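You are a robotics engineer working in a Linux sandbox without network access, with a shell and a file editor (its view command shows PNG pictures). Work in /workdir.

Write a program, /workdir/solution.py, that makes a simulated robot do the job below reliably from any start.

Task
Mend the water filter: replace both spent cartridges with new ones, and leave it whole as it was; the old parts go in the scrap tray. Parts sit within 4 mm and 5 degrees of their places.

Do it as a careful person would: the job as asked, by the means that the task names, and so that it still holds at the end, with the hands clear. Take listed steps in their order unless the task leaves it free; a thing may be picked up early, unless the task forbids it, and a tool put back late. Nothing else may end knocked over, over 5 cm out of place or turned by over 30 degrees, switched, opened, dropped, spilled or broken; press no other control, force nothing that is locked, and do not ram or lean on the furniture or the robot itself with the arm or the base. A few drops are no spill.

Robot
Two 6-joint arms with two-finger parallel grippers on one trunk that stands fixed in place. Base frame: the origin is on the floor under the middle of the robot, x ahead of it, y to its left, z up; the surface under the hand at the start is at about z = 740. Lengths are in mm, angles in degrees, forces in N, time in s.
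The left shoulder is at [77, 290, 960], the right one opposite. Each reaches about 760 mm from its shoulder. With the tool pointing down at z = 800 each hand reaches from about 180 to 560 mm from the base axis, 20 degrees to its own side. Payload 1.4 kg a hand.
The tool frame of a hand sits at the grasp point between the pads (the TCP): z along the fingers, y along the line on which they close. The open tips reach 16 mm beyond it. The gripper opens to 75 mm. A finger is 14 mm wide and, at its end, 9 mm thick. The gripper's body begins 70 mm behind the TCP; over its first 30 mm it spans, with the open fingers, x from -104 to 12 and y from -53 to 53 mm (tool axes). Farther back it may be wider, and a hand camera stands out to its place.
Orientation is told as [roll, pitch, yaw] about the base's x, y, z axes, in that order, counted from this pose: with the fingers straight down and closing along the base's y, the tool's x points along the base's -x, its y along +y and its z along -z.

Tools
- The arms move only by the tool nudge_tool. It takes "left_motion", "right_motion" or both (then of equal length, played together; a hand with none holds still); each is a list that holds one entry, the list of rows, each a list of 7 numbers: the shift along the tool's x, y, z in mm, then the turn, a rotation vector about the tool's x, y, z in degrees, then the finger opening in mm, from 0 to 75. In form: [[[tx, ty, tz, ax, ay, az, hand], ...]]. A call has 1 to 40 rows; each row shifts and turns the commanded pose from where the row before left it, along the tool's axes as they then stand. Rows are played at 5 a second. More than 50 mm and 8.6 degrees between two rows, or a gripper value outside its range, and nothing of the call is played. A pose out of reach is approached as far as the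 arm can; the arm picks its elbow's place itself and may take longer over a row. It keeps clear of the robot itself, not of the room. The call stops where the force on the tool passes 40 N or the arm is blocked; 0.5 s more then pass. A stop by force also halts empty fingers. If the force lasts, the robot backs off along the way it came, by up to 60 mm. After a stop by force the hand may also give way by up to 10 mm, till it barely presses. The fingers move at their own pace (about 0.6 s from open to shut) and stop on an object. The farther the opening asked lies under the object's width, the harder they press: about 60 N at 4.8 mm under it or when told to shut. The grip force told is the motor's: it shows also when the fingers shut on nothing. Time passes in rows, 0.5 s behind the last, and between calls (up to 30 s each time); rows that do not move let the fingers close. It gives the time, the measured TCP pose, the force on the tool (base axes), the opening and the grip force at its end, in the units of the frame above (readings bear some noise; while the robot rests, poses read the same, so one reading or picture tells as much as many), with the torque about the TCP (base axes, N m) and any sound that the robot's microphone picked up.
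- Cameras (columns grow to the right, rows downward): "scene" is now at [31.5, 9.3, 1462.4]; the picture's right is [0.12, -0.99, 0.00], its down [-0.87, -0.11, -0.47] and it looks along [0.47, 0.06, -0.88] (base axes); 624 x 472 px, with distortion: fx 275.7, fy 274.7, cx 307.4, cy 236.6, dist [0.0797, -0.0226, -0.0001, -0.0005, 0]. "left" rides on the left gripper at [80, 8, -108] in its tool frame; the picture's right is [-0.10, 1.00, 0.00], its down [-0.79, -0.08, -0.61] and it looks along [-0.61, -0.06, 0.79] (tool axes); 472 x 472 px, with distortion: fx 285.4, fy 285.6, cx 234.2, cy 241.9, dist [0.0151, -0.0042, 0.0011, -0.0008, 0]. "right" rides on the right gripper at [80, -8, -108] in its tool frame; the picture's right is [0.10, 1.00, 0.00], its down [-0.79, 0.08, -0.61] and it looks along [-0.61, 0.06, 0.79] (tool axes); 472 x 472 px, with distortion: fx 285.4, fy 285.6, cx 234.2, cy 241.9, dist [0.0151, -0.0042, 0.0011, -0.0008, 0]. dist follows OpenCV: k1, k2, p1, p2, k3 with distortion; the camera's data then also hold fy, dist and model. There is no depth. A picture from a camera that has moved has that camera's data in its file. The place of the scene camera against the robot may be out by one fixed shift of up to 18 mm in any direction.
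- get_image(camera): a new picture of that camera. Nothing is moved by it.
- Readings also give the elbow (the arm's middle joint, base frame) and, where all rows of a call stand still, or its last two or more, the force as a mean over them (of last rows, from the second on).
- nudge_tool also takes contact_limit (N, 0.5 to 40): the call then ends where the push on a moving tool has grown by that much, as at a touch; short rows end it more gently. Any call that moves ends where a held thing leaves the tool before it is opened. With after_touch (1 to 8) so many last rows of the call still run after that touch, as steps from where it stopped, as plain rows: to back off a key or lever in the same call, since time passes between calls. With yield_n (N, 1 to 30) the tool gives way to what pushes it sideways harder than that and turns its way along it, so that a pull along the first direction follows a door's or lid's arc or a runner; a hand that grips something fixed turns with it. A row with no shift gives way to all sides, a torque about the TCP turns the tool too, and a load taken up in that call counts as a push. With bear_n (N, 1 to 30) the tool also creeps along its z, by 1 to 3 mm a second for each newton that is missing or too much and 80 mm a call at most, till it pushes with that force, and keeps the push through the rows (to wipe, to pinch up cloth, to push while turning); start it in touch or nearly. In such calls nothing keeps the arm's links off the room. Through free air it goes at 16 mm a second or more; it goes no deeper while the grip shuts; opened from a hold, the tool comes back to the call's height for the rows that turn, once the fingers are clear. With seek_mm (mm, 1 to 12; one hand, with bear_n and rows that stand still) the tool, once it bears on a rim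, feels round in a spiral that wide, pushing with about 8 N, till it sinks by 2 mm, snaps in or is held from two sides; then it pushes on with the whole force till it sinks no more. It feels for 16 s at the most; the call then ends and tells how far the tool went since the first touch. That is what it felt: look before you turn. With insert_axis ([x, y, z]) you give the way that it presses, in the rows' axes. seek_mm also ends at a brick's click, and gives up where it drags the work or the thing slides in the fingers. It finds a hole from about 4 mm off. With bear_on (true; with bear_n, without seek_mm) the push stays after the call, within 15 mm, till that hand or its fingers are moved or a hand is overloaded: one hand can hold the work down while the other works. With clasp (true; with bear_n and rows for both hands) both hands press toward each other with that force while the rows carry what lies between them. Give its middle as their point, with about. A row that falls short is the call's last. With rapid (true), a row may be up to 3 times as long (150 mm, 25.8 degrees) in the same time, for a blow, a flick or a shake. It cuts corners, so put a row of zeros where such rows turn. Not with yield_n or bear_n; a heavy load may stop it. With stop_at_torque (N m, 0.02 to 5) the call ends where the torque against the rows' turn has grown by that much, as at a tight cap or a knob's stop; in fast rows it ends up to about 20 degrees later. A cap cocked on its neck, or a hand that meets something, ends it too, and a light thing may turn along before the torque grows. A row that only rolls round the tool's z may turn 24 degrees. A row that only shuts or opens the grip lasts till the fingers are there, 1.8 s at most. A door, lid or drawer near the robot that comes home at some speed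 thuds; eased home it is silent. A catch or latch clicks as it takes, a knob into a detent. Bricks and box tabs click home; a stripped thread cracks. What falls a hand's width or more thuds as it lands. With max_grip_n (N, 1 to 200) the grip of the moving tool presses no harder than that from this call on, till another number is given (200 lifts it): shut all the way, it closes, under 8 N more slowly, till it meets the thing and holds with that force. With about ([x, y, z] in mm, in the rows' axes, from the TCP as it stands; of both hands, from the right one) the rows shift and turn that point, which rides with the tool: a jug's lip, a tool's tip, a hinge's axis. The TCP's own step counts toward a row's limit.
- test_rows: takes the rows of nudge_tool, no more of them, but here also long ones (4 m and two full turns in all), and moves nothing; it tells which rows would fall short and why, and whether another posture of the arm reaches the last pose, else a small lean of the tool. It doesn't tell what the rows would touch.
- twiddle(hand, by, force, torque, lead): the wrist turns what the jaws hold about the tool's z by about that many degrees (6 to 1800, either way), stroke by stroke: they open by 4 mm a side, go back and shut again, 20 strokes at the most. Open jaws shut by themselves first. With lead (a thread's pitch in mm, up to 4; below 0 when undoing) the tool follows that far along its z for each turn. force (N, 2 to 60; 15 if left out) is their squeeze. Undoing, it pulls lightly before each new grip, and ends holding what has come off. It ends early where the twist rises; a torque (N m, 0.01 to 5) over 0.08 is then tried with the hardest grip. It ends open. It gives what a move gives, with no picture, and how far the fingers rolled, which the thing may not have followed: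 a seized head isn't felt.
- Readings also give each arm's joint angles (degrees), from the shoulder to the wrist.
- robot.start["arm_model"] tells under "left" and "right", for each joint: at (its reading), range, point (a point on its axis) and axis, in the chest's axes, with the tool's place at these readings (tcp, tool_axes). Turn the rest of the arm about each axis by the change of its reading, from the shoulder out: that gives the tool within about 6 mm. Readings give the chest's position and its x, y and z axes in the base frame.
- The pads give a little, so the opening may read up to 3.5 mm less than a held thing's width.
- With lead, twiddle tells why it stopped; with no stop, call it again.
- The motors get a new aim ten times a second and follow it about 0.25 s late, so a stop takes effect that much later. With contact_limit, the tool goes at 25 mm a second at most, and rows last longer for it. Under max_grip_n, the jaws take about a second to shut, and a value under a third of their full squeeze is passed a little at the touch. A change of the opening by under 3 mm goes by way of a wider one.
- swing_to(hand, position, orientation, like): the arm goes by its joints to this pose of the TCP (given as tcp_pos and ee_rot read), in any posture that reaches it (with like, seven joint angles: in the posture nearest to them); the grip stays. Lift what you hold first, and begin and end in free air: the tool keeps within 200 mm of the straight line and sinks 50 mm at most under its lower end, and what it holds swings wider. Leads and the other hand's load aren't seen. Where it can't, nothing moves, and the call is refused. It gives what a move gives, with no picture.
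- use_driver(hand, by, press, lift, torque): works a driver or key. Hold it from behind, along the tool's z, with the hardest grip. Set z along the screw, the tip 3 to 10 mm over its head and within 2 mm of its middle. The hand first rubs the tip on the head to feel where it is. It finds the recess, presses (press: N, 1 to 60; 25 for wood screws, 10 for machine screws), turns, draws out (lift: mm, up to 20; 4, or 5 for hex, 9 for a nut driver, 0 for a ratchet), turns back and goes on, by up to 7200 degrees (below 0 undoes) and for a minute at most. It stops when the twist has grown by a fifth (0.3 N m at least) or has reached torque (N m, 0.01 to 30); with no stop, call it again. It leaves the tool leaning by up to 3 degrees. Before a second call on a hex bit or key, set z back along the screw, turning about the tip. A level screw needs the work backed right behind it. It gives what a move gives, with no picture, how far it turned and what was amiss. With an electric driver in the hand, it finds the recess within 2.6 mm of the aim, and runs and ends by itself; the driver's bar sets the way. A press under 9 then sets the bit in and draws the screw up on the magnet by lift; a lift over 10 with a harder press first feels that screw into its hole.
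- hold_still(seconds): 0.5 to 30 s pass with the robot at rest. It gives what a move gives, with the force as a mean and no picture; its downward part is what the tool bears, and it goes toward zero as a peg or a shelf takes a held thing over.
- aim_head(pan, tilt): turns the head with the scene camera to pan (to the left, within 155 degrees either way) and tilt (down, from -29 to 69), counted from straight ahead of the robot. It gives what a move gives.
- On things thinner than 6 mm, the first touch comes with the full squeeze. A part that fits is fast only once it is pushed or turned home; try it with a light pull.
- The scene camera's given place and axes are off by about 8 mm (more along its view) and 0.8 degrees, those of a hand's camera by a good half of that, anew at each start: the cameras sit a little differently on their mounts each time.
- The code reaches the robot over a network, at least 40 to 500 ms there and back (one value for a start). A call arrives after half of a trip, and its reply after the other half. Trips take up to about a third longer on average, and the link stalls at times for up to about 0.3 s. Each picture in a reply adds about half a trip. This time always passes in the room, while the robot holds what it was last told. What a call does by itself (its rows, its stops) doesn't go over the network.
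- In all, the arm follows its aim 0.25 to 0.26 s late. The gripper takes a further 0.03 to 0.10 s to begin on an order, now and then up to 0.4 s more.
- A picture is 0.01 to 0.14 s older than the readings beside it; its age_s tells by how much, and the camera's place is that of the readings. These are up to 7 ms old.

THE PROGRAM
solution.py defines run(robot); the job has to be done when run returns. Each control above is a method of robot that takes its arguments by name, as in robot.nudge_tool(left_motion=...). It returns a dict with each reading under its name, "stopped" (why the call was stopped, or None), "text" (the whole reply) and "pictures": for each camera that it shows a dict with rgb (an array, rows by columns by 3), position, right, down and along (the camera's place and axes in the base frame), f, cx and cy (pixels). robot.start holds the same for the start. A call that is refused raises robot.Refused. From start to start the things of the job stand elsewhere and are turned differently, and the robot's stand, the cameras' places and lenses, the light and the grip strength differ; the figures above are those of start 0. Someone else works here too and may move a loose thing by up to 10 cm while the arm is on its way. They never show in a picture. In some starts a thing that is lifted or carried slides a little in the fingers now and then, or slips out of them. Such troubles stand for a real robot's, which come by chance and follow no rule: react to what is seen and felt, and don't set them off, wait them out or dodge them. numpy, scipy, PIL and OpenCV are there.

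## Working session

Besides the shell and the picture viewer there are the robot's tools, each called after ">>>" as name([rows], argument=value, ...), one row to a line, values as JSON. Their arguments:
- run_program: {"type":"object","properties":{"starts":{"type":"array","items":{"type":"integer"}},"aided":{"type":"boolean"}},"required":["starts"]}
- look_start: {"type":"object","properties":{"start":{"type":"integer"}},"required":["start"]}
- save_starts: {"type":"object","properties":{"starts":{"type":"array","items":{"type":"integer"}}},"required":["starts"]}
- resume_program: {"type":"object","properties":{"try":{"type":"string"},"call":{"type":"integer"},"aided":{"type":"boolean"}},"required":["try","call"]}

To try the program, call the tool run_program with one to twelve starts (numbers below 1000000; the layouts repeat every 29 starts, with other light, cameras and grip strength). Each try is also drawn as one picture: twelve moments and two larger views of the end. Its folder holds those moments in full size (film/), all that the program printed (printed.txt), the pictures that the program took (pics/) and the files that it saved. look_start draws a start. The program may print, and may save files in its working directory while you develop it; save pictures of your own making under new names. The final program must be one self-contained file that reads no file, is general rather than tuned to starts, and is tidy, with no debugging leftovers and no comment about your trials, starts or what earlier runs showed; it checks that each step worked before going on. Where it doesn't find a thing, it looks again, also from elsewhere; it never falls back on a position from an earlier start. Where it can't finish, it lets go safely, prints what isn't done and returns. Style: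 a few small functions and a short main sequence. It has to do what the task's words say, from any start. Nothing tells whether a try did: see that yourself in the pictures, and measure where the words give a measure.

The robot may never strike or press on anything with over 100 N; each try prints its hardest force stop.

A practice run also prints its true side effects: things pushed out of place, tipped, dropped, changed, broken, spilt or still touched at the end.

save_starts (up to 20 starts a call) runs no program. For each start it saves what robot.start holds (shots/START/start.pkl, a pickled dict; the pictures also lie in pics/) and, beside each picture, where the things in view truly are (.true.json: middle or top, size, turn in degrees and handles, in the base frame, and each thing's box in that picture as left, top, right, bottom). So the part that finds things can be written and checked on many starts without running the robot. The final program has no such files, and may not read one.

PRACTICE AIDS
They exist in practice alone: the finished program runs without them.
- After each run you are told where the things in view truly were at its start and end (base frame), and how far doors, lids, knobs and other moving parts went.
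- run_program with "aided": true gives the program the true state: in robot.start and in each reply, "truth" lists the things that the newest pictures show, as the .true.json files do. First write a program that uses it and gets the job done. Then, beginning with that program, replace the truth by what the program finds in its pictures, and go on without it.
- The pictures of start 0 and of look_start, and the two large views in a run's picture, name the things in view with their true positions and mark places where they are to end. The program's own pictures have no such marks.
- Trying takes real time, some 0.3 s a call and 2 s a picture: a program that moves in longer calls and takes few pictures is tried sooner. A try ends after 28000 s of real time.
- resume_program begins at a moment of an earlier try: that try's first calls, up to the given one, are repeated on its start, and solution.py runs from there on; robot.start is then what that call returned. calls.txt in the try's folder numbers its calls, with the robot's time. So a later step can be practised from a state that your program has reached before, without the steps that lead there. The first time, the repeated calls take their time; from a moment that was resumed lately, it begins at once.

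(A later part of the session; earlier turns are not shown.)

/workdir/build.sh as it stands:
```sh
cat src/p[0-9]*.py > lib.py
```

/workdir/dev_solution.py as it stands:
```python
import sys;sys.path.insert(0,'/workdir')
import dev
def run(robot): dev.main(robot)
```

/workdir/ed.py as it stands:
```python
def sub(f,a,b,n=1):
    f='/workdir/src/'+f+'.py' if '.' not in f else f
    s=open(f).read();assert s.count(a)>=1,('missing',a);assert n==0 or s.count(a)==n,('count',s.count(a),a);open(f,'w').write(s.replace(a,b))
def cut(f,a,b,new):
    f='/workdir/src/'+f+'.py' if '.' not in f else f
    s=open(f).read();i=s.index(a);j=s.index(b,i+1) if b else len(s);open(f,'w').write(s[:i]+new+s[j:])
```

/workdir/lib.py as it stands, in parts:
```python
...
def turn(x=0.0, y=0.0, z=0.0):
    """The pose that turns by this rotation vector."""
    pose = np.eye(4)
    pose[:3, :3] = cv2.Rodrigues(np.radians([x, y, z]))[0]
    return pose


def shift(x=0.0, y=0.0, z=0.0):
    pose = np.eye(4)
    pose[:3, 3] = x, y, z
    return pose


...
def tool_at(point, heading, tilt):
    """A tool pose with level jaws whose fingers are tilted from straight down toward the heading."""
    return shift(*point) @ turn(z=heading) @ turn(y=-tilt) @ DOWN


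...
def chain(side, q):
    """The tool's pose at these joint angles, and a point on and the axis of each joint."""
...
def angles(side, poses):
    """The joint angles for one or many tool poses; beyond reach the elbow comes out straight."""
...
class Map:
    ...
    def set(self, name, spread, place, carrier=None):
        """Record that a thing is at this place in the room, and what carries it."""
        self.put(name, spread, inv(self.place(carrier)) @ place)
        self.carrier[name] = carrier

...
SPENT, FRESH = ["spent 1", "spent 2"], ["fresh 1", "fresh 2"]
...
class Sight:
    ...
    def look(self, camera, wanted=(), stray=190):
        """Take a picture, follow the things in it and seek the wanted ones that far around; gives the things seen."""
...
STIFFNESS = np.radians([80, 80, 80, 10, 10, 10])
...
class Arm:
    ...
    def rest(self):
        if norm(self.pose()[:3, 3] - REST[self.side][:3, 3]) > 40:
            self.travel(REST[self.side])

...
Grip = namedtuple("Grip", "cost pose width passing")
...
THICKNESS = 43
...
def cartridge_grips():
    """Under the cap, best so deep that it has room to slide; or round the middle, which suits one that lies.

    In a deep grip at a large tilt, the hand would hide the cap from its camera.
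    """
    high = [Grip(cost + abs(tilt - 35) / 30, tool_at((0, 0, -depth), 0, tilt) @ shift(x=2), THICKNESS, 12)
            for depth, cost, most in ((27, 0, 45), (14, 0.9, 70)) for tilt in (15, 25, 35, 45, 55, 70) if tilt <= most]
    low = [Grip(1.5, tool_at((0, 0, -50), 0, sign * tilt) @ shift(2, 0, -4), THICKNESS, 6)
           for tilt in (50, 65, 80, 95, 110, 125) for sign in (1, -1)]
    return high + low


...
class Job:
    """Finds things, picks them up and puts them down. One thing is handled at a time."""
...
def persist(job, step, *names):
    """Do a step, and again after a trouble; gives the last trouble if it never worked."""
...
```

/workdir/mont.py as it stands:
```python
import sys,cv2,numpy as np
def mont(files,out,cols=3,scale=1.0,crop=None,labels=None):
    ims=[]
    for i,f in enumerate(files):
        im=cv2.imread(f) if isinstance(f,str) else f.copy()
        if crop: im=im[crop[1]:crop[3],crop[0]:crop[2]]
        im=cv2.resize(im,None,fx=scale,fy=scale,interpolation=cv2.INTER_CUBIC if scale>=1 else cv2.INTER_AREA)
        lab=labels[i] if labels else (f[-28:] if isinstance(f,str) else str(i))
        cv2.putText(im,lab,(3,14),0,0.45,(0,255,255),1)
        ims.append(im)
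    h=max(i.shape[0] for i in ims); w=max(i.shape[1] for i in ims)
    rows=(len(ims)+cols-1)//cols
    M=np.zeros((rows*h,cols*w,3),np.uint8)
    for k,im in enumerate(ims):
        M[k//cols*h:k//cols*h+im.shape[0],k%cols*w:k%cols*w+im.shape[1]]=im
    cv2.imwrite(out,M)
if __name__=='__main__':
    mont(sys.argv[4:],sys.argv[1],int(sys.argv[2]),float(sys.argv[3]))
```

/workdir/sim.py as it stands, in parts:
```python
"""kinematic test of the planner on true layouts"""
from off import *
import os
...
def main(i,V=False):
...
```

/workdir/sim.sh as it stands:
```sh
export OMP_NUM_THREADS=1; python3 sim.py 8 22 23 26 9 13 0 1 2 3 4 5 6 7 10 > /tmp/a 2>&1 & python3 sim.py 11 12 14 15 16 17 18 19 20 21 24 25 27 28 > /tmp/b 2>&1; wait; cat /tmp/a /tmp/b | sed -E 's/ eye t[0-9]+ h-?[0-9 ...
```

>>> run_program(starts=[230,231,232,233,234,235,236,237,238,239,240,241])

```text
start 230: the program ran to its end; ended at 534 s after 247 calls; force stops 0; side effects: none; picture: runs/051_start230/film.png
truly, at the start (base frame, mm): water filter middle [343.0, 10.0, 828.0], turned -85.0 degrees; filter hood middle [346.0, 32.0, 839.0], turned -85.0 degrees; fresh cartridge middle [421.0, 323.0, 794.0], turned -72.0 degrees; fresh cartridge middle [277.0, 188.0, 794.0], turned 138.0 degrees; spent cartridge middle [342.0, 69.0, 825.0], turned -85.0 degrees; spent cartridge middle [349.0, -5.0, 825.0], turned -85.0 degrees; filter scrap top [335.0, -190.0, 744.0], turned -90.0 degrees; cartridge holder middle [370.0, 250.0, 751.0], turned -90.0 degrees; scrap tray middle [335.0, -190.0, 755.0], turned -90.0 degrees; filter leaflet middle [564.0, 67.0, 873.0], turned -90.0 degrees
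truly, at the end (base frame, mm): water filter middle [343.0, 10.0, 828.0], turned -85.0 degrees; filter hood middle [347.0, 31.0, 839.0], turned -85.0 degrees; fresh cartridge middle [349.0, -5.0, 825.0], turned -171.0 degrees; fresh cartridge middle [342.0, 68.0, 825.0], turned 53.0 degrees; spent cartridge middle [331.0, -153.0, 798.0], turned -44.0 degrees; spent cartridge middle [386.0, -177.0, 766.0], turned 0.0 degrees; filter scrap top [335.0, -190.0, 744.0], turned -90.0 degrees; cartridge holder middle [370.0, 250.0, 751.0], turned -90.0 degrees; scrap tray middle [335.0, -190.0, 755.0], turned -90.0 degrees
truly, parts that move: door lever turns from 0 (shut) to 40 (open) degrees: -0 at the start, -0 to -0 on the way, -0 at the end

start 231: the program ran to its end; ended at 522 s after 289 calls; force stops 0; side effects: none; picture: runs/051_start231/film.png
truly, at the start (base frame, mm): water filter middle [406.0, -71.0, 828.0], turned -82.0 degrees; filter hood middle [407.0, -49.0, 839.0], turned -82.0 degrees; fresh cartridge middle [363.0, 177.0, 794.0], turned 28.0 degrees; fresh cartridge middle [562.0, 193.0, 794.0], turned 165.0 degrees; spent cartridge middle [403.0, -13.0, 825.0], turned -82.0 degrees; spent cartridge middle [412.0, -86.0, 825.0], turned -82.0 degrees; filter scrap top [435.0, -290.0, 744.0], turned -90.0 degrees; scrap tray middle [435.0, -290.0, 755.0], turned -90.0 degrees; filter leaflet middle [653.0, -69.0, 873.0], turned -93.0 degrees; cartridge holder middle [470.0, 150.0, 751.0], turned -90.0 degrees
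truly, at the end (base frame, mm): water filter middle [406.0, -71.0, 828.0], turned -82.0 degrees; filter hood middle [407.0, -48.0, 839.0], turned -83.0 degrees; fresh cartridge middle [412.0, -86.0, 825.0], turned 20.0 degrees; fresh cartridge middle [403.0, -12.0, 825.0], turned 128.0 degrees; spent cartridge middle [484.0, -293.0, 766.0], turned 178.0 degrees; spent cartridge middle [389.0, -277.0, 766.0], turned 0.0 degrees; filter scrap top [435.0, -289.0, 744.0], turned -90.0 degrees; scrap tray middle [435.0, -289.0, 755.0], turned -90.0 degrees

start 232: the program ran to its end; ended at 500 s after 262 calls; force stops 0; side effects: none; picture: runs/051_start232/film.png
truly, at the start (base frame, mm): water filter middle [383.0, -38.0, 828.0], turned -104.0 degrees; filter hood middle [393.0, -18.0, 839.0], turned -104.0 degrees; fresh cartridge middle [320.0, 189.0, 794.0], turned -78.0 degrees; fresh cartridge middle [357.0, 279.0, 762.0], turned 52.0 degrees; spent cartridge middle [401.0, 18.0, 825.0], turned -104.0 degrees; spent cartridge middle [384.0, -54.0, 825.0], turned -104.0 degrees; filter scrap top [385.0, -240.0, 744.0], turned -90.0 degrees; scrap tray middle [385.0, -240.0, 755.0], turned -90.0 degrees; cartridge holder middle [437.0, 180.0, 751.0], turned -87.0 degrees; filter leaflet middle [602.0, -38.0, 873.0], turned -94.0 degrees
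truly, at the end (base frame, mm): water filter middle [383.0, -38.0, 828.0], turned -104.0 degrees; filter hood middle [392.0, -18.0, 839.0], turned -104.0 degrees; fresh cartridge middle [401.0, 17.0, 825.0], turned -107.0 degrees; fresh cartridge middle [384.0, -54.0, 825.0], turned -95.0 degrees; spent cartridge middle [347.0, -241.0, 766.0], turned -178.0 degrees; spent cartridge middle [430.0, -227.0, 766.0], turned 179.0 degrees; filter scrap top [385.0, -239.0, 744.0], turned -90.0 degrees; scrap tray middle [385.0, -239.0, 755.0], turned -90.0 degrees; cartridge holder middle [437.0, 180.0, 751.0], turned -87.0 degrees

start 233: the program ran to its end; ended at 616 s after 339 calls; force stops 0; side effects: none; picture: runs/051_start233/film.png
truly, at the start (base frame, mm): water filter middle [487.0, 25.0, 828.0], turned -103.0 degrees; filter hood middle [497.0, 45.0, 839.0], turned -103.0 degrees; fresh cartridge middle [422.0, 289.0, 794.0], turned 37.0 degrees; fresh cartridge middle [565.0, 150.0, 762.0], turned 48.0 degrees; spent cartridge middle [505.0, 81.0, 825.0], turned -103.0 degrees; spent cartridge middle [489.0, 9.0, 825.0], turned -103.0 degrees; filter scrap top [485.0, -190.0, 744.0], turned -90.0 degrees; cartridge holder middle [525.0, 250.0, 751.0], turned -114.0 degrees; scrap tray middle [485.0, -190.0, 755.0], turned -90.0 degrees; filter leaflet middle [712.0, 29.0, 873.0], turned -92.0 degrees
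truly, at the end (base frame, mm): water filter middle [487.0, 25.0, 828.0], turned -103.0 degrees; filter hood middle [497.0, 45.0, 839.0], turned -104.0 degrees; fresh cartridge middle [489.0, 9.0, 825.0], turned -20.0 degrees; fresh cartridge middle [505.0, 81.0, 825.0], turned 6.0 degrees; spent cartridge middle [535.0, -180.0, 766.0], turned -180.0 degrees; spent cartridge middle [426.0, -184.0, 766.0], turned -180.0 degrees; filter scrap top [485.0, -190.0, 744.0], turned -90.0 degrees; scrap tray middle [485.0, -190.0, 755.0], turned -90.0 degrees; cartridge holder middle [524.0, 251.0, 751.0], turned -114.0 degrees

start 234: the program ran to its end; ended at 606 s after 289 calls; force stops 0; side effects: none; picture: runs/051_start234/film.png
truly, at the start (base frame, mm): water filter middle [377.0, -20.0, 828.0], turned -82.0 degrees; filter hood middle [379.0, 2.0, 839.0], turned -82.0 degrees; fresh cartridge middle [527.0, 249.0, 794.0], turned 38.0 degrees; fresh cartridge middle [487.0, 276.0, 762.0], turned 120.0 degrees; spent cartridge middle [374.0, 39.0, 825.0], turned -82.0 degrees; spent cartridge middle [384.0, -34.0, 825.0], turned -82.0 degrees; filter scrap top [385.0, -240.0, 744.0], turned -90.0 degrees; scrap tray middle [385.0, -240.0, 755.0], turned -90.0 degrees; filter leaflet middle [613.0, -16.0, 873.0], turned -91.0 degrees; cartridge holder middle [401.0, 203.0, 751.0], turned -88.0 degrees
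truly, at the end (base frame, mm): water filter middle [377.0, -20.0, 828.0], turned -82.0 degrees; filter hood middle [378.0, 1.0, 839.0], turned -83.0 degrees; fresh cartridge middle [383.0, -34.0, 825.0], turned -6.0 degrees; fresh cartridge middle [374.0, 39.0, 825.0], turned -53.0 degrees; spent cartridge middle [326.0, -239.0, 766.0], turned 179.0 degrees; spent cartridge middle [435.0, -227.0, 766.0], turned 180.0 degrees; filter scrap top [385.0, -239.0, 744.0], turned -90.0 degrees; scrap tray middle [385.0, -239.0, 755.0], turned -90.0 degrees; cartridge holder middle [401.0, 203.0, 751.0], turned -88.0 degrees
truly, parts that move: door lever turns from 0 (shut) to 40 (open) degrees: -0 at the start, -0 to -0 on the way, -0 at the end

start 235: the program ran to its end; ended at 567 s after 260 calls; force stops 0; side effects: none; picture: runs/051_start235/film.png
truly, at the start (base frame, mm): water filter middle [437.0, -65.0, 828.0], turned -84.0 degrees; filter hood middle [439.0, -43.0, 839.0], turned -84.0 degrees; fresh cartridge middle [447.0, 122.0, 794.0], turned 78.0 degrees; fresh cartridge middle [653.0, 171.0, 762.0], turned -98.0 degrees; spent cartridge middle [435.0, -7.0, 825.0], turned -84.0 degrees; spent cartridge middle [443.0, -80.0, 825.0], turned -84.0 degrees; filter scrap top [485.0, -290.0, 744.0], turned -90.0 degrees; scrap tray middle [485.0, -290.0, 755.0], turned -90.0 degrees
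truly, at the end (base frame, mm): water filter middle [437.0, -65.0, 828.0], turned -84.0 degrees; filter hood middle [438.0, -44.0, 839.0], turned -84.0 degrees; fresh cartridge middle [443.0, -80.0, 825.0], turned 38.0 degrees; fresh cartridge middle [434.0, -7.0, 825.0], turned 108.0 degrees; spent cartridge middle [534.0, -324.0, 798.0], turned -121.0 degrees; spent cartridge middle [431.0, -278.0, 766.0], turned 178.0 degrees; filter scrap top [485.0, -290.0, 744.0], turned -90.0 degrees; scrap tray middle [485.0, -290.0, 755.0], turned -90.0 degrees

start 236: the program ran to its end; ended at 516 s after 272 calls; force stops 0; side effects: none; picture: runs/051_start236/film.png
truly, at the start (base frame, mm): water filter middle [515.0, 37.0, 828.0], turned -92.0 degrees; filter hood middle [521.0, 58.0, 839.0], turned -92.0 degrees; fresh cartridge middle [412.0, 267.0, 794.0], turned -81.0 degrees; fresh cartridge middle [399.0, 192.0, 794.0], turned -66.0 degrees; spent cartridge middle [522.0, 95.0, 825.0], turned -92.0 degrees; spent cartridge middle [520.0, 21.0, 825.0], turned -92.0 degrees; cartridge holder middle [520.0, 250.0, 751.0], turned -90.0 degrees; scrap tray middle [485.0, -190.0, 755.0], turned -90.0 degrees; filter leaflet middle [710.0, 47.0, 873.0], turned -90.0 degrees
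truly, at the end (base frame, mm): water filter middle [512.0, 36.0, 828.0], turned -90.0 degrees; filter hood middle [517.0, 59.0, 839.0], turned -90.0 degrees; fresh cartridge middle [516.0, 95.0, 825.0], turned -65.0 degrees; fresh cartridge middle [517.0, 20.0, 825.0], turned -141.0 degrees; spent cartridge middle [537.0, -226.0, 798.0], turned -120.0 degrees; spent cartridge middle [462.0, -184.0, 766.0], turned 92.0 degrees; filter scrap top [485.0, -190.0, 744.0], turned -90.0 degrees; cartridge holder middle [520.0, 250.0, 751.0], turned -90.0 degrees; scrap tray middle [485.0, -190.0, 755.0], turned -90.0 degrees

start 237: the program ran to its end; ended at 474 s after 249 calls; force stops 0; side effects: none; picture: runs/051_start237/film.png
truly, at the start (base frame, mm): water filter middle [332.0, -141.0, 828.0], turned -91.0 degrees; filter hood middle [337.0, -119.0, 839.0], turned -91.0 degrees; fresh cartridge middle [448.0, 190.0, 794.0], turned 131.0 degrees; fresh cartridge middle [426.0, 100.0, 802.0], turned -123.0 degrees; spent cartridge middle [338.0, -82.0, 825.0], turned -91.0 degrees; spent cartridge middle [336.0, -156.0, 825.0], turned -91.0 degrees; filter scrap top [385.0, -340.0, 744.0], turned -90.0 degrees; scrap tray middle [385.0, -340.0, 755.0], turned -90.0 degrees; filter leaflet middle [604.0, -172.0, 873.0], turned -88.0 degrees; cartridge holder middle [405.0, 79.0, 751.0], turned -57.0 degrees
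truly, at the end (base frame, mm): water filter middle [332.0, -140.0, 828.0], turned -91.0 degrees; filter hood middle [336.0, -118.0, 839.0], turned -92.0 degrees; fresh cartridge middle [338.0, -82.0, 825.0], turned 86.0 degrees; fresh cartridge middle [336.0, -156.0, 825.0], turned 177.0 degrees; spent cartridge middle [436.0, -328.0, 766.0], turned 180.0 degrees; spent cartridge middle [326.0, -328.0, 766.0], turned 179.0 degrees; filter scrap top [385.0, -340.0, 744.0], turned -90.0 degrees; scrap tray middle [385.0, -340.0, 755.0], turned -90.0 degrees
truly, parts that move: door lever turns from 0 (shut) to 40 (open) degrees: -0 at the start, -0 to -0 on the way, -0 at the end

start 238: the program ran to its end; ended at 507 s after 271 calls; force stops 0; side effects: none; picture: runs/051_start238/film.png
truly, at the start (base frame, mm): water filter middle [468.0, -42.0, 828.0], turned -83.0 degrees; filter hood middle [470.0, -20.0, 839.0], turned -83.0 degrees; fresh cartridge middle [360.0, -31.0, 794.0], turned 28.0 degrees; fresh cartridge middle [389.0, 183.0, 794.0], turned -72.0 degrees; spent cartridge middle [466.0, 17.0, 825.0], turned -83.0 degrees; spent cartridge middle [474.0, -57.0, 825.0], turned -83.0 degrees; filter scrap top [435.0, -240.0, 744.0], turned -90.0 degrees; cartridge holder middle [470.0, 200.0, 751.0], turned -90.0 degrees; scrap tray middle [435.0, -240.0, 755.0], turned -90.0 degrees; filter leaflet middle [669.0, -89.0, 873.0], turned -89.0 degrees
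truly, at the end (base frame, mm): water filter middle [468.0, -42.0, 828.0], turned -83.0 degrees; filter hood middle [470.0, -19.0, 839.0], turned -84.0 degrees; fresh cartridge middle [465.0, 17.0, 825.0], turned 19.0 degrees; fresh cartridge middle [474.0, -57.0, 825.0], turned -156.0 degrees; spent cartridge middle [485.0, -233.0, 766.0], turned 180.0 degrees; spent cartridge middle [386.0, -225.0, 766.0], turned 0.0 degrees; filter scrap top [435.0, -238.0, 744.0], turned -91.0 degrees; scrap tray middle [435.0, -238.0, 755.0], turned -91.0 degrees; cartridge holder middle [470.0, 200.0, 751.0], turned -90.0 degrees

start 239: the program ran to its end; ended at 692 s after 315 calls; force stops 0; side effects: none; picture: runs/051_start239/film.png
truly, at the start (base frame, mm): water filter middle [408.0, 10.0, 828.0], turned -98.0 degrees; filter hood middle [415.0, 30.0, 839.0], turned -98.0 degrees; fresh cartridge middle [385.0, 236.0, 794.0], turned 73.0 degrees; fresh cartridge middle [518.0, 58.0, 794.0], turned 3.0 degrees; spent cartridge middle [421.0, 67.0, 825.0], turned -98.0 degrees; spent cartridge middle [410.0, -6.0, 825.0], turned -98.0 degrees; filter scrap top [435.0, -190.0, 744.0], turned -90.0 degrees; cartridge holder middle [470.0, 250.0, 751.0], turned -90.0 degrees; scrap tray middle [435.0, -190.0, 755.0], turned -90.0 degrees; filter leaflet middle [663.0, 32.0, 873.0], turned -90.0 degrees
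truly, at the end (base frame, mm): water filter middle [408.0, 10.0, 828.0], turned -98.0 degrees; filter hood middle [414.0, 31.0, 839.0], turned -98.0 degrees; fresh cartridge middle [410.0, -7.0, 825.0], turned -40.0 degrees; fresh cartridge middle [420.0, 67.0, 825.0], turned -19.0 degrees; spent cartridge middle [386.0, -177.0, 766.0], turned 180.0 degrees; spent cartridge middle [482.0, -177.0, 766.0], turned 179.0 degrees; filter scrap top [435.0, -190.0, 744.0], turned -90.0 degrees; cartridge holder middle [470.0, 250.0, 751.0], turned -90.0 degrees; scrap tray middle [435.0, -190.0, 755.0], turned -90.0 degrees

start 240: the program ran to its end; ended at 604 s after 291 calls; force stops 0; side effects: none; picture: runs/051_start240/film.png
truly, at the start (base frame, mm): water filter middle [443.0, 86.0, 828.0], turned -97.0 degrees; filter hood middle [450.0, 106.0, 839.0], turned -97.0 degrees; fresh cartridge middle [431.0, 300.0, 794.0], turned -91.0 degrees; fresh cartridge middle [543.0, -17.0, 794.0], turned 180.0 degrees; spent cartridge middle [454.0, 143.0, 825.0], turned -97.0 degrees; spent cartridge middle [445.0, 70.0, 825.0], turned -97.0 degrees; filter scrap top [485.0, -140.0, 744.0], turned -90.0 degrees; cartridge holder middle [520.0, 300.0, 751.0], turned -90.0 degrees; scrap tray middle [485.0, -140.0, 755.0], turned -90.0 degrees; filter leaflet middle [697.0, 47.0, 873.0], turned -88.0 degrees
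truly, at the end (base frame, mm): water filter middle [443.0, 86.0, 828.0], turned -97.0 degrees; filter hood middle [450.0, 107.0, 839.0], turned -98.0 degrees; fresh cartridge middle [453.0, 143.0, 825.0], turned -140.0 degrees; fresh cartridge middle [444.0, 70.0, 825.0], turned -136.0 degrees; spent cartridge middle [536.0, -130.0, 766.0], turned 180.0 degrees; spent cartridge middle [433.0, -126.0, 766.0], turned 177.0 degrees; filter scrap top [485.0, -139.0, 744.0], turned -90.0 degrees; cartridge holder middle [520.0, 300.0, 751.0], turned -90.0 degrees

start 241: the program ran to its end; ended at 523 s after 256 calls; force stops 0; side effects: none; picture: runs/051_start241/film.png
truly, at the start (base frame, mm): water filter middle [447.0, -35.0, 828.0], turned -87.0 degrees; filter hood middle [450.0, -14.0, 839.0], turned -87.0 degrees; fresh cartridge middle [385.0, 252.0, 794.0], turned 60.0 degrees; fresh cartridge middle [382.0, 172.0, 794.0], turned 141.0 degrees; spent cartridge middle [448.0, 23.0, 825.0], turned -87.0 degrees; spent cartridge middle [452.0, -51.0, 825.0], turned -87.0 degrees; filter scrap top [435.0, -240.0, 744.0], turned -90.0 degrees; scrap tray middle [435.0, -240.0, 755.0], turned -90.0 degrees; cartridge holder middle [470.0, 200.0, 751.0], turned -90.0 degrees; filter leaflet middle [649.0, 31.0, 873.0], turned -88.0 degrees
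truly, at the end (base frame, mm): water filter middle [447.0, -35.0, 828.0], turned -87.0 degrees; filter hood middle [450.0, -13.0, 839.0], turned -87.0 degrees; fresh cartridge middle [452.0, -51.0, 825.0], turned 33.0 degrees; fresh cartridge middle [448.0, 23.0, 825.0], turned 147.0 degrees; spent cartridge middle [487.0, -226.0, 766.0], turned 179.0 degrees; spent cartridge middle [381.0, -225.0, 766.0], turned 178.0 degrees; filter scrap top [435.0, -238.0, 744.0], turned -90.0 degrees; scrap tray middle [435.0, -238.0, 755.0], turned -90.0 degrees; cartridge holder middle [470.0, 200.0, 751.0], turned -90.0 degrees
```

View /workdir/runs/051_start236/film.png

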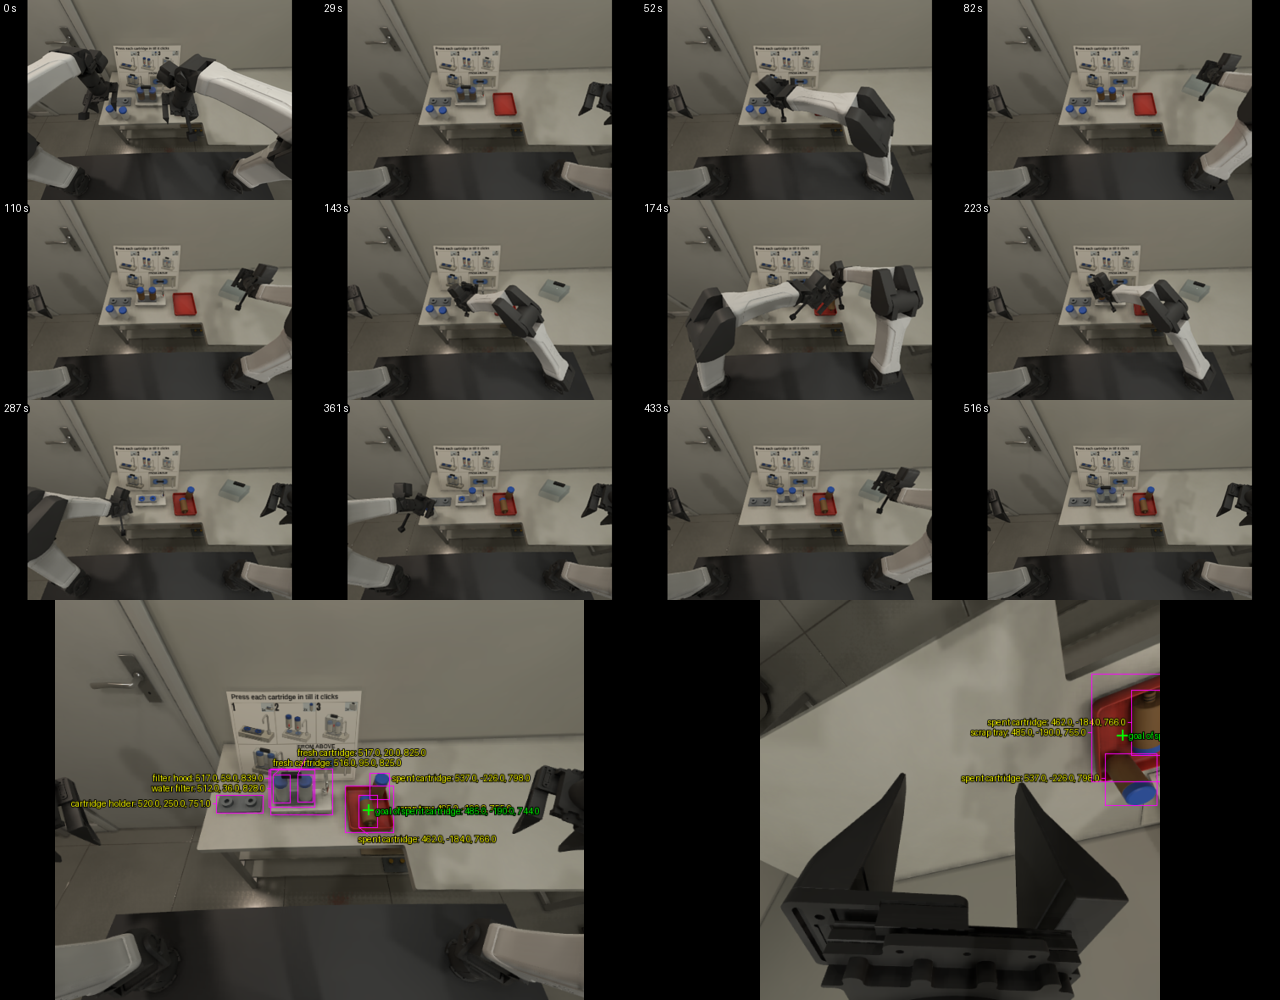

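```bash
cd /workdir; grep -l . runs/051_*/printed.txt; cat > sp.py <<'E'
"""spent pulls only"""
import sim,sys,lib
from lib import *
def run(robot):
    job=lib.Job(robot);job.sight.look('scene')
    for a in job.arms.values(): a.rest()
    job.map.set('hood',np.zeros(6),shift(560,-480,740)@turn(z=-90))
    for n in SPENT: lib.persist(job,scrap,n)
lib.run=run
for i in map(int,sys.argv[1:]): sim.main(i)
E
cat > sp.sh <<'E'
export OMP_NUM_THREADS=1; python3 sp.py $(seq 0 14) > /tmp/a 2>&1 & python3 sp.py $(seq 15 28) > /tmp/b 2>&1; wait; cat /tmp/a /tmp/b | sed -E 's/ eye t[0-9]+ h-?[0-9]+/ E/g; s/ [0-9]+s rows [0-9]+ looks [0-9]+//; s/sp://g' | cut -c1-200
E
time sh sp.sh
```

```text
0 r t15 h76 E ->(435,-241) t35 h90 l50| r t35 h31 E ->(335,-241) t15 h90 l50|
1 rSH t25 h77 E ->(435,-201) t25 h90 l50| r t35 h32 E ->(535,-191) t15 h90 l50|
2 r t15 h98 E ->(435,-241) t35 h90 l50| r t35 h53 E ->(335,-241) t15 h90 l50|
3 r t15 h96 E ->(435,-291) t35 h90 l50| r t45 h36 E ->(535,-289) t5 h-90 l50|
4 rSH t70 h-17 E ->(488,-228) t20 h-0 l50| rSH t55 h28 E ->(488,-152) t5 h-0 l50|
5 r t15 h89 E ->(335,-341) t35 h90 l50| r t35 h44 E ->(435,-341) t15 h90 l50|
6 r t15 h97 E ->(385,-241) t35 h90 l50| r t35 h52 E ->(485,-241) t15 h90 l50|
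7 r t15 h82 E ->(485,-191) t35 h90 l50| r t35 h37 E ->(385,-191) t15 h90 l50|
8 rSH t25 h83 E ->(435,-151) t25 h90 l50| r t35 h38 E ->(535,-141) t15 h90 l50|
9 r t15 h93 E ->(385,-241) t35 h90 l50| r t35 h33 E ->(485,-241) t15 h90 l50|
10 r t15 h113 E ->(435,-241) t35 h90 l50| r t35 h53 E ->(335,-241) t15 h90 l50|
11 r t15 h93 E ->(385,-291) t35 h90 l50| r t45 h33 E ->(428,-328) t5 h180 l50|
12 rSH t25 h90 E ->(435,-201) t25 h90 l50| r t35 h45 E ->(535,-191) t15 h90 l50|
13 r t15 h94 E ->(385,-291) t35 h90 l50| r t45 h34 E ->(428,-328) t5 h180 l50|
14 r t15 h104 E ->(335,-341) t35 h90 l50| r t35 h59 E ->(435,-341) t15 h90 l50|
15 r t15 h93 E ->(385,-341) t35 h90 l50| r t35 h33 E ->(485,-329) t27 h-90 l62|
16 r t15 h91 E ->(385,-241) t35 h90 l50| r t35 h46 E ->(485,-241) t15 h90 l50|
17 rSH t35 h-48 E ->(435,-351) t15 h90 l50| r t45 h27 E ->(535,-339) t5 h-90 l50|
18 r t15 h89 E ->(385,-241) t35 h90 l50| rSH t25 h44 E ->(285,-263) t37 h90 l62|
19 r t15 h69 E ->(385,-241) t35 h90 l50| r t35 h24 E ->(485,-241) t15 h90 l50|
20 r t15 h84 E ->(385,-291) t35 h90 l50| r t25 h39 E ->(285,-291) t25 h90 l50|
21 rSH t35 h-28 E ->(385,-251) t15 h90 l50| r t35 h47 E ->(485,-241) t15 h90 l50|
22 rSH t70 h-13 E ->(488,-178) t20 h-0 l50| rSH t55 h32 E ->(488,-102) t5 h-0 l50|
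23 rSH t25 h89 E ->(435,-151) t25 h90 l50| r t35 h44 E ->(535,-141) t15 h90 l50|
24 r t15 h99 E ->(385,-241) t35 h90 l50| r t35 h39 E ->(485,-241) t15 h90 l50|
25 r t15 h88 E ->(435,-191) t35 h90 l50| r t35 h43 E ->(335,-191) t15 h90 l50|
26 rSH t25 h103 E ->(435,-151) t25 h90 l50| r t35 h58 E ->(335,-141) t15 h90 l50|
27 r t15 h95 E ->(385,-191) t35 h90 l50| rSH t15 h50 E ->(285,-213) t47 h90 l62|
28 r t15 h98 E ->(385,-291) t35 h90 l50| r t45 h38 E ->(428,-328) t5 h180 l50|
real	2m30.759s
user	4m42.924s
sys	0m0.369s
```

```bash
cd /workdir; cat > k.py <<'E'
from off import *
def K(side,q):
    pose,pts,ax=chain(side,q);J=np.c_[np.cross(ax,pose[:3,3]-pts)/1000,ax].T
    Ji=inv(J);return Ji.T@np.diag(np.degrees(STIFFNESS))@Ji
for p,h,t in (((520,95,856),28,55),((518,21,856),-17,70),((500,46,853),-12,70),((452,-51,842),90,15),((448,23,842),40,35),((340,-5,842),90,15),((340,69,842),50,35),((505,81,842),32,35),((440,49,842),89,25)):
    T=tool_at(p,h,t);q=angles('right',T);k=K('right',q);w=k@[0,0,.001,0,0,0];d=inv(k[:3,:3])@[0,0,1]
    print(p,h,t,'N/mm',w[:3].round(2),'ratio %.2f'%(norm(w[:2])/w[2]),'M at 13N',(w[3:]/w[2]*13).round(2),'| comp mm/13N',(d*13000).round(),'M',(k[3:,:3]@d*13).round(2))
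E
sed -i 's/^from off import \*/from off import *\nnp.set_printoptions(precision=2)/' k.py; python3 k.py
```

```text
(520, 95, 856) 28 55 N/mm [0.12 0.14 0.44] ratio 0.42 M at 13N [-2.27  3.35 -0.46] | comp mm/13N [-0. -2. 30.] M [-1.58  2.65 -0.19]
(518, 21, 856) -17 70 N/mm [-0.17 -0.03  0.46] ratio 0.36 M at 13N [ 0.72  3.4  -1.12] | comp mm/13N [ 7. -3. 30.] M [ 0.51  3.84 -1.19]
(500, 46, 853) -12 70 N/mm [-0.19 -0.09  0.48] ratio 0.44 M at 13N [ 0.58  3.25 -0.73] | comp mm/13N [ 7. -3. 29.] M [ 0.24  3.91 -1.12]
(452, -51, 842) 90 15 N/mm [0.99 0.56 0.6 ] ratio 1.90 M at 13N [-3.59  5.91  0.6 ] | comp mm/13N [-6. -2. 33.] M [-0.58  0.84  0.2 ]
(448, 23, 842) 40 35 N/mm [0.28 0.23 0.53] ratio 0.68 M at 13N [-2.61  3.13  0.01] | comp mm/13N [-2. -2. 26.] M [-1.36  1.62  0.  ]
(340, -5, 842) 90 15 N/mm [0.39 0.36 0.59] ratio 0.89 M at 13N [-2.69  2.65  0.32] | comp mm/13N [-3. -2. 25.] M [-0.73  0.64  0.15]
(340, 69, 842) 50 35 N/mm [0.12 0.17 0.62] ratio 0.33 M at 13N [-2.38  1.85 -0.06] | comp mm/13N [-1. -1. 22.] M [-1.6   1.28 -0.03]
(505, 81, 842) 32 35 N/mm [1.09 1.   0.57] ratio 2.61 M at 13N [-6.18  7.32 -0.62] | comp mm/13N [-4. -4. 37.] M [-1.33  1.81 -0.1 ]
(440, 49, 842) 89 25 N/mm [1.25 0.92 0.64] ratio 2.41 M at 13N [-5.81  6.51  1.78] | comp mm/13N [-6. -2. 36.] M [-1.24  0.84  0.33]
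```

```bash
cd /workdir; python3 - <<'E'
from ed import *
sub('p8','''    high = [Grip(cost + abs(tilt - 35) / 30, tool_at((0, 0, -depth), 0, tilt) @ shift(x=2), THICKNESS, 12)
            for depth, cost, most in ((27, 0, 45), (14, 0.9, 70)) for tilt in (15, 25, 35, 45, 55, 70) if tilt <= most]
''','''    depths = (27, 0, 45), (21, 0.9, 70), (14, 2.5, 70)
    high = [Grip(cost + abs(tilt - 35) / 30, tool_at((0, 0, -depth), 0, tilt) @ shift(x=2), THICKNESS, 12)
            for depth, cost, most in depths for tilt in (15, 25, 35, 45, 55, 70) if tilt <= most]
''')
E
sh build.sh; sh sp.sh | grep -E "SH|M |FAIL|fail|LOW"
```

```text
1 rM t25 h77 E ->(435,-196) t25 h90 l50| r t35 h32 E ->(535,-191) t15 h90 l50|
4 rM t70 h-17 E ->(482,-228) t20 h-0 l50| rM t55 h28 E ->(482,-152) t5 h-0 l50|
8 rM t25 h83 E ->(435,-146) t25 h90 l50| r t35 h38 E ->(535,-141) t15 h90 l50|
12 rM t25 h90 E ->(435,-196) t25 h90 l50| r t35 h45 E ->(535,-191) t15 h90 l50|
17 rM t35 h-48 E ->(435,-345) t15 h90 l50| r t45 h27 E ->(535,-339) t5 h-90 l50|
21 rM t35 h-28 E ->(385,-245) t15 h90 l50| r t35 h47 E ->(485,-241) t15 h90 l50|
22 rM t70 h-13 E ->(482,-178) t20 h-0 l50| rM t55 h32 E ->(482,-102) t5 h-0 l50|
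23 rM t55 h-16 E ->(482,-178) t5 h-0 l50| rM t55 h29 E ->(482,-102) t5 h-0 l50|
```

```bash
cd /workdir; python3 - <<'E'
from ed import *
cut('p8','    depths = (27, 0, 45)','    low = [','''    depths = (27, 0, 45), (21, 0.9, 70), (14, 2, 70)
    tilts = (15, 0.7), (25, 0.3), (35, 0), (45, 0.3), (55, 1.8), (70, 2.3)
    high = [Grip(cost + extra, tool_at((0, 0, -depth), 0, tilt) @ shift(x=2), THICKNESS, 12)
            for depth, cost, most in depths for tilt, extra in tilts if tilt <= most]
''')
E
sh build.sh; (time sh sim.sh) > /tmp/sim.out 2>&1; sed -E 's/ho:[^|]*\|//g; s/ E>[0-9]+//g' /tmp/sim.out | sort -n
```

```text
0 35s 1233  sp:r 15| sp:r 35| fr:r 35| fr:lLOW 20 fr:r 84| 
real	5m53.470s
sys	0m22.795s
user	10m55.454s
1 28s 1197  sp:rM 25| sp:r 35| fr:l 35| fr:lLOW 35 fr:r 66| 
2 25s 1188  sp:r 15| sp:r 35| fr:l 35| fr:lLOW 34 fr:r 62| 
3 30s 1195  sp:r 15| sp:r 35| fr:l 35| fr:lLOW 36 fr:r 62| 
4 21s 1072  sp:rLOW 65| sp:r 45| fr:l 35| fr:l 35| 
5 26s 1108  sp:r 15| sp:r 35| fr:l 35| fr:l 35| 
6 22s 1081  sp:r 15| sp:r 35| fr:l 35| fr:l 35| 
7 17s 1102  sp:r 15| sp:r 35| fr:l 35| fr:l 35| 
8 23s 1140  sp:rM 25| sp:r 35| fr:l 35| fr:l 45| 
9 23s 1083  sp:r 15| sp:r 35| fr:l 35| fr:l 35| 
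10 19s 1136  sp:r 15| sp:r 35| fr:l 35| fr:r 35| 
11 24s 1064  sp:r 15| sp:r 35| fr:l 35| fr:r 35| 
12 23s 1098  sp:rM 25| sp:r 35| fr:l 35| fr:l 45| 
13 23s 1132  sp:r 15| sp:r 35| fr:l 35| fr:l 35| 
14 29s 1105  sp:r 15| sp:r 35| fr:l 35| fr:l 25| 
15 22s 1090  sp:r 15| sp:r 35| fr:l 35| fr:l 35| 
16 22s 1121  sp:r 15| sp:r 35| fr:l 35| fr:l 25| 
17 25s 1088  sp:rM 35| sp:r 45| fr:r 35| fr:l 35| 
18 33s 1193  sp:r 15| sp:r 25| fr:l 35| fr:lLOW 19 fr:r 46| 
19 20s 1100  sp:r 15| sp:r 35| fr:l 35| fr:l 35| 
20 25s 1146  sp:r 15| sp:r 25| fr:l 35| fr:lLOW 29| 
21 27s 1194  sp:rM 35| sp:r 35| fr:l 35| fr:lLOW 42 fr:r 62| 
22 19s 1089  sp:rLOW 65| sp:r 45| fr:l 35| fr:lLOW 17| 
23 23s 1082  sp:rM 25| sp:r 35| fr:l 35| fr:lLOW 21| 
24 21s 1074  sp:r 15| sp:r 35| fr:l 35| fr:l 35| 
25 19s 1114  sp:r 15| sp:r 35| fr:l 35| fr:l 35| 
26 18s 1114  sp:r 15| sp:r 35| fr:l 35| fr:l 45| 
27 22s 1106  sp:r 15| sp:r 45| fr:l 35| fr:r 35| 
28 23s 1076  sp:r 15| sp:r 35| fr:l 35| fr:l 35| 
```

```bash
cd /workdir; cmp solution.py old/solution_051.py && echo "solution.py = 051"; diff lib.py old/solution_051.py; python3 sim.py 4 | cut -c1-420; python3 sim.py 22 | cut -c1-420
```

```text
solution.py = 051
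1103,1106c1103,1104
<     depths = (27, 0, 45), (21, 0.9, 70), (14, 2, 70)
<     tilts = (15, 0.7), (25, 0.3), (35, 0), (45, 0.3), (55, 1.8), (70, 2.3)
<     high = [Grip(cost + extra, tool_at((0, 0, -depth), 0, tilt) @ shift(x=2), THICKNESS, 12)
<             for depth, cost, most in depths for tilt, extra in tilts if tilt <= most]
---
>     high = [Grip(cost + abs(tilt - 35) / 30, tool_at((0, 0, -depth), 0, tilt) @ shift(x=2), THICKNESS, 12)
>             for depth, cost, most in ((27, 0, 45), (14, 0.9, 70)) for tilt in (15, 25, 35, 45, 55, 70) if tilt <= most]
4 33s rows 1072 looks 65 ho:rw59 t60 h-2 ->(634,-440) t60 h0 l0| sp:rLOW t65 h-17 eye t40 h-49 ->(468,-190) t3 h-0 l62| sp:r t45 h43 eye t40 h-44 ->(536,-154) t45 h30 l0| fr:l t35 h-30 eye t40 h35 ->(519,22) t35 h-62 l0| fr:l t35 h-45 eye t40 h41 ->(521,96) t35 h-47 l0| ho:rw59 t60 h0 eye t40 h-28 ->(515,58) t60 h-2 l0|
22 23s rows 1089 looks 65 ho:rw59 t60 h2 ->(594,-400) t60 h0 l0| sp:rLOW t65 h-13 eye t40 h-46 ->(468,-140) t3 h-0 l62| sp:r t45 h32 eye t40 h-40 ->(536,-104) t45 h30 l0| fr:l t35 h-15 eye t40 h38 ->(509,48) t35 h-58 l0| fr:lLOW t17 h6 eye t40 h43 ->(505,125) t65 h-58 l0| ho:rw59 t60 h0 eye t40 h-26 ->(503,84) t60 h2 l0|
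```

```bash
cd /workdir; cp dev_solution.py solution.py
```

```text
(no output)
```

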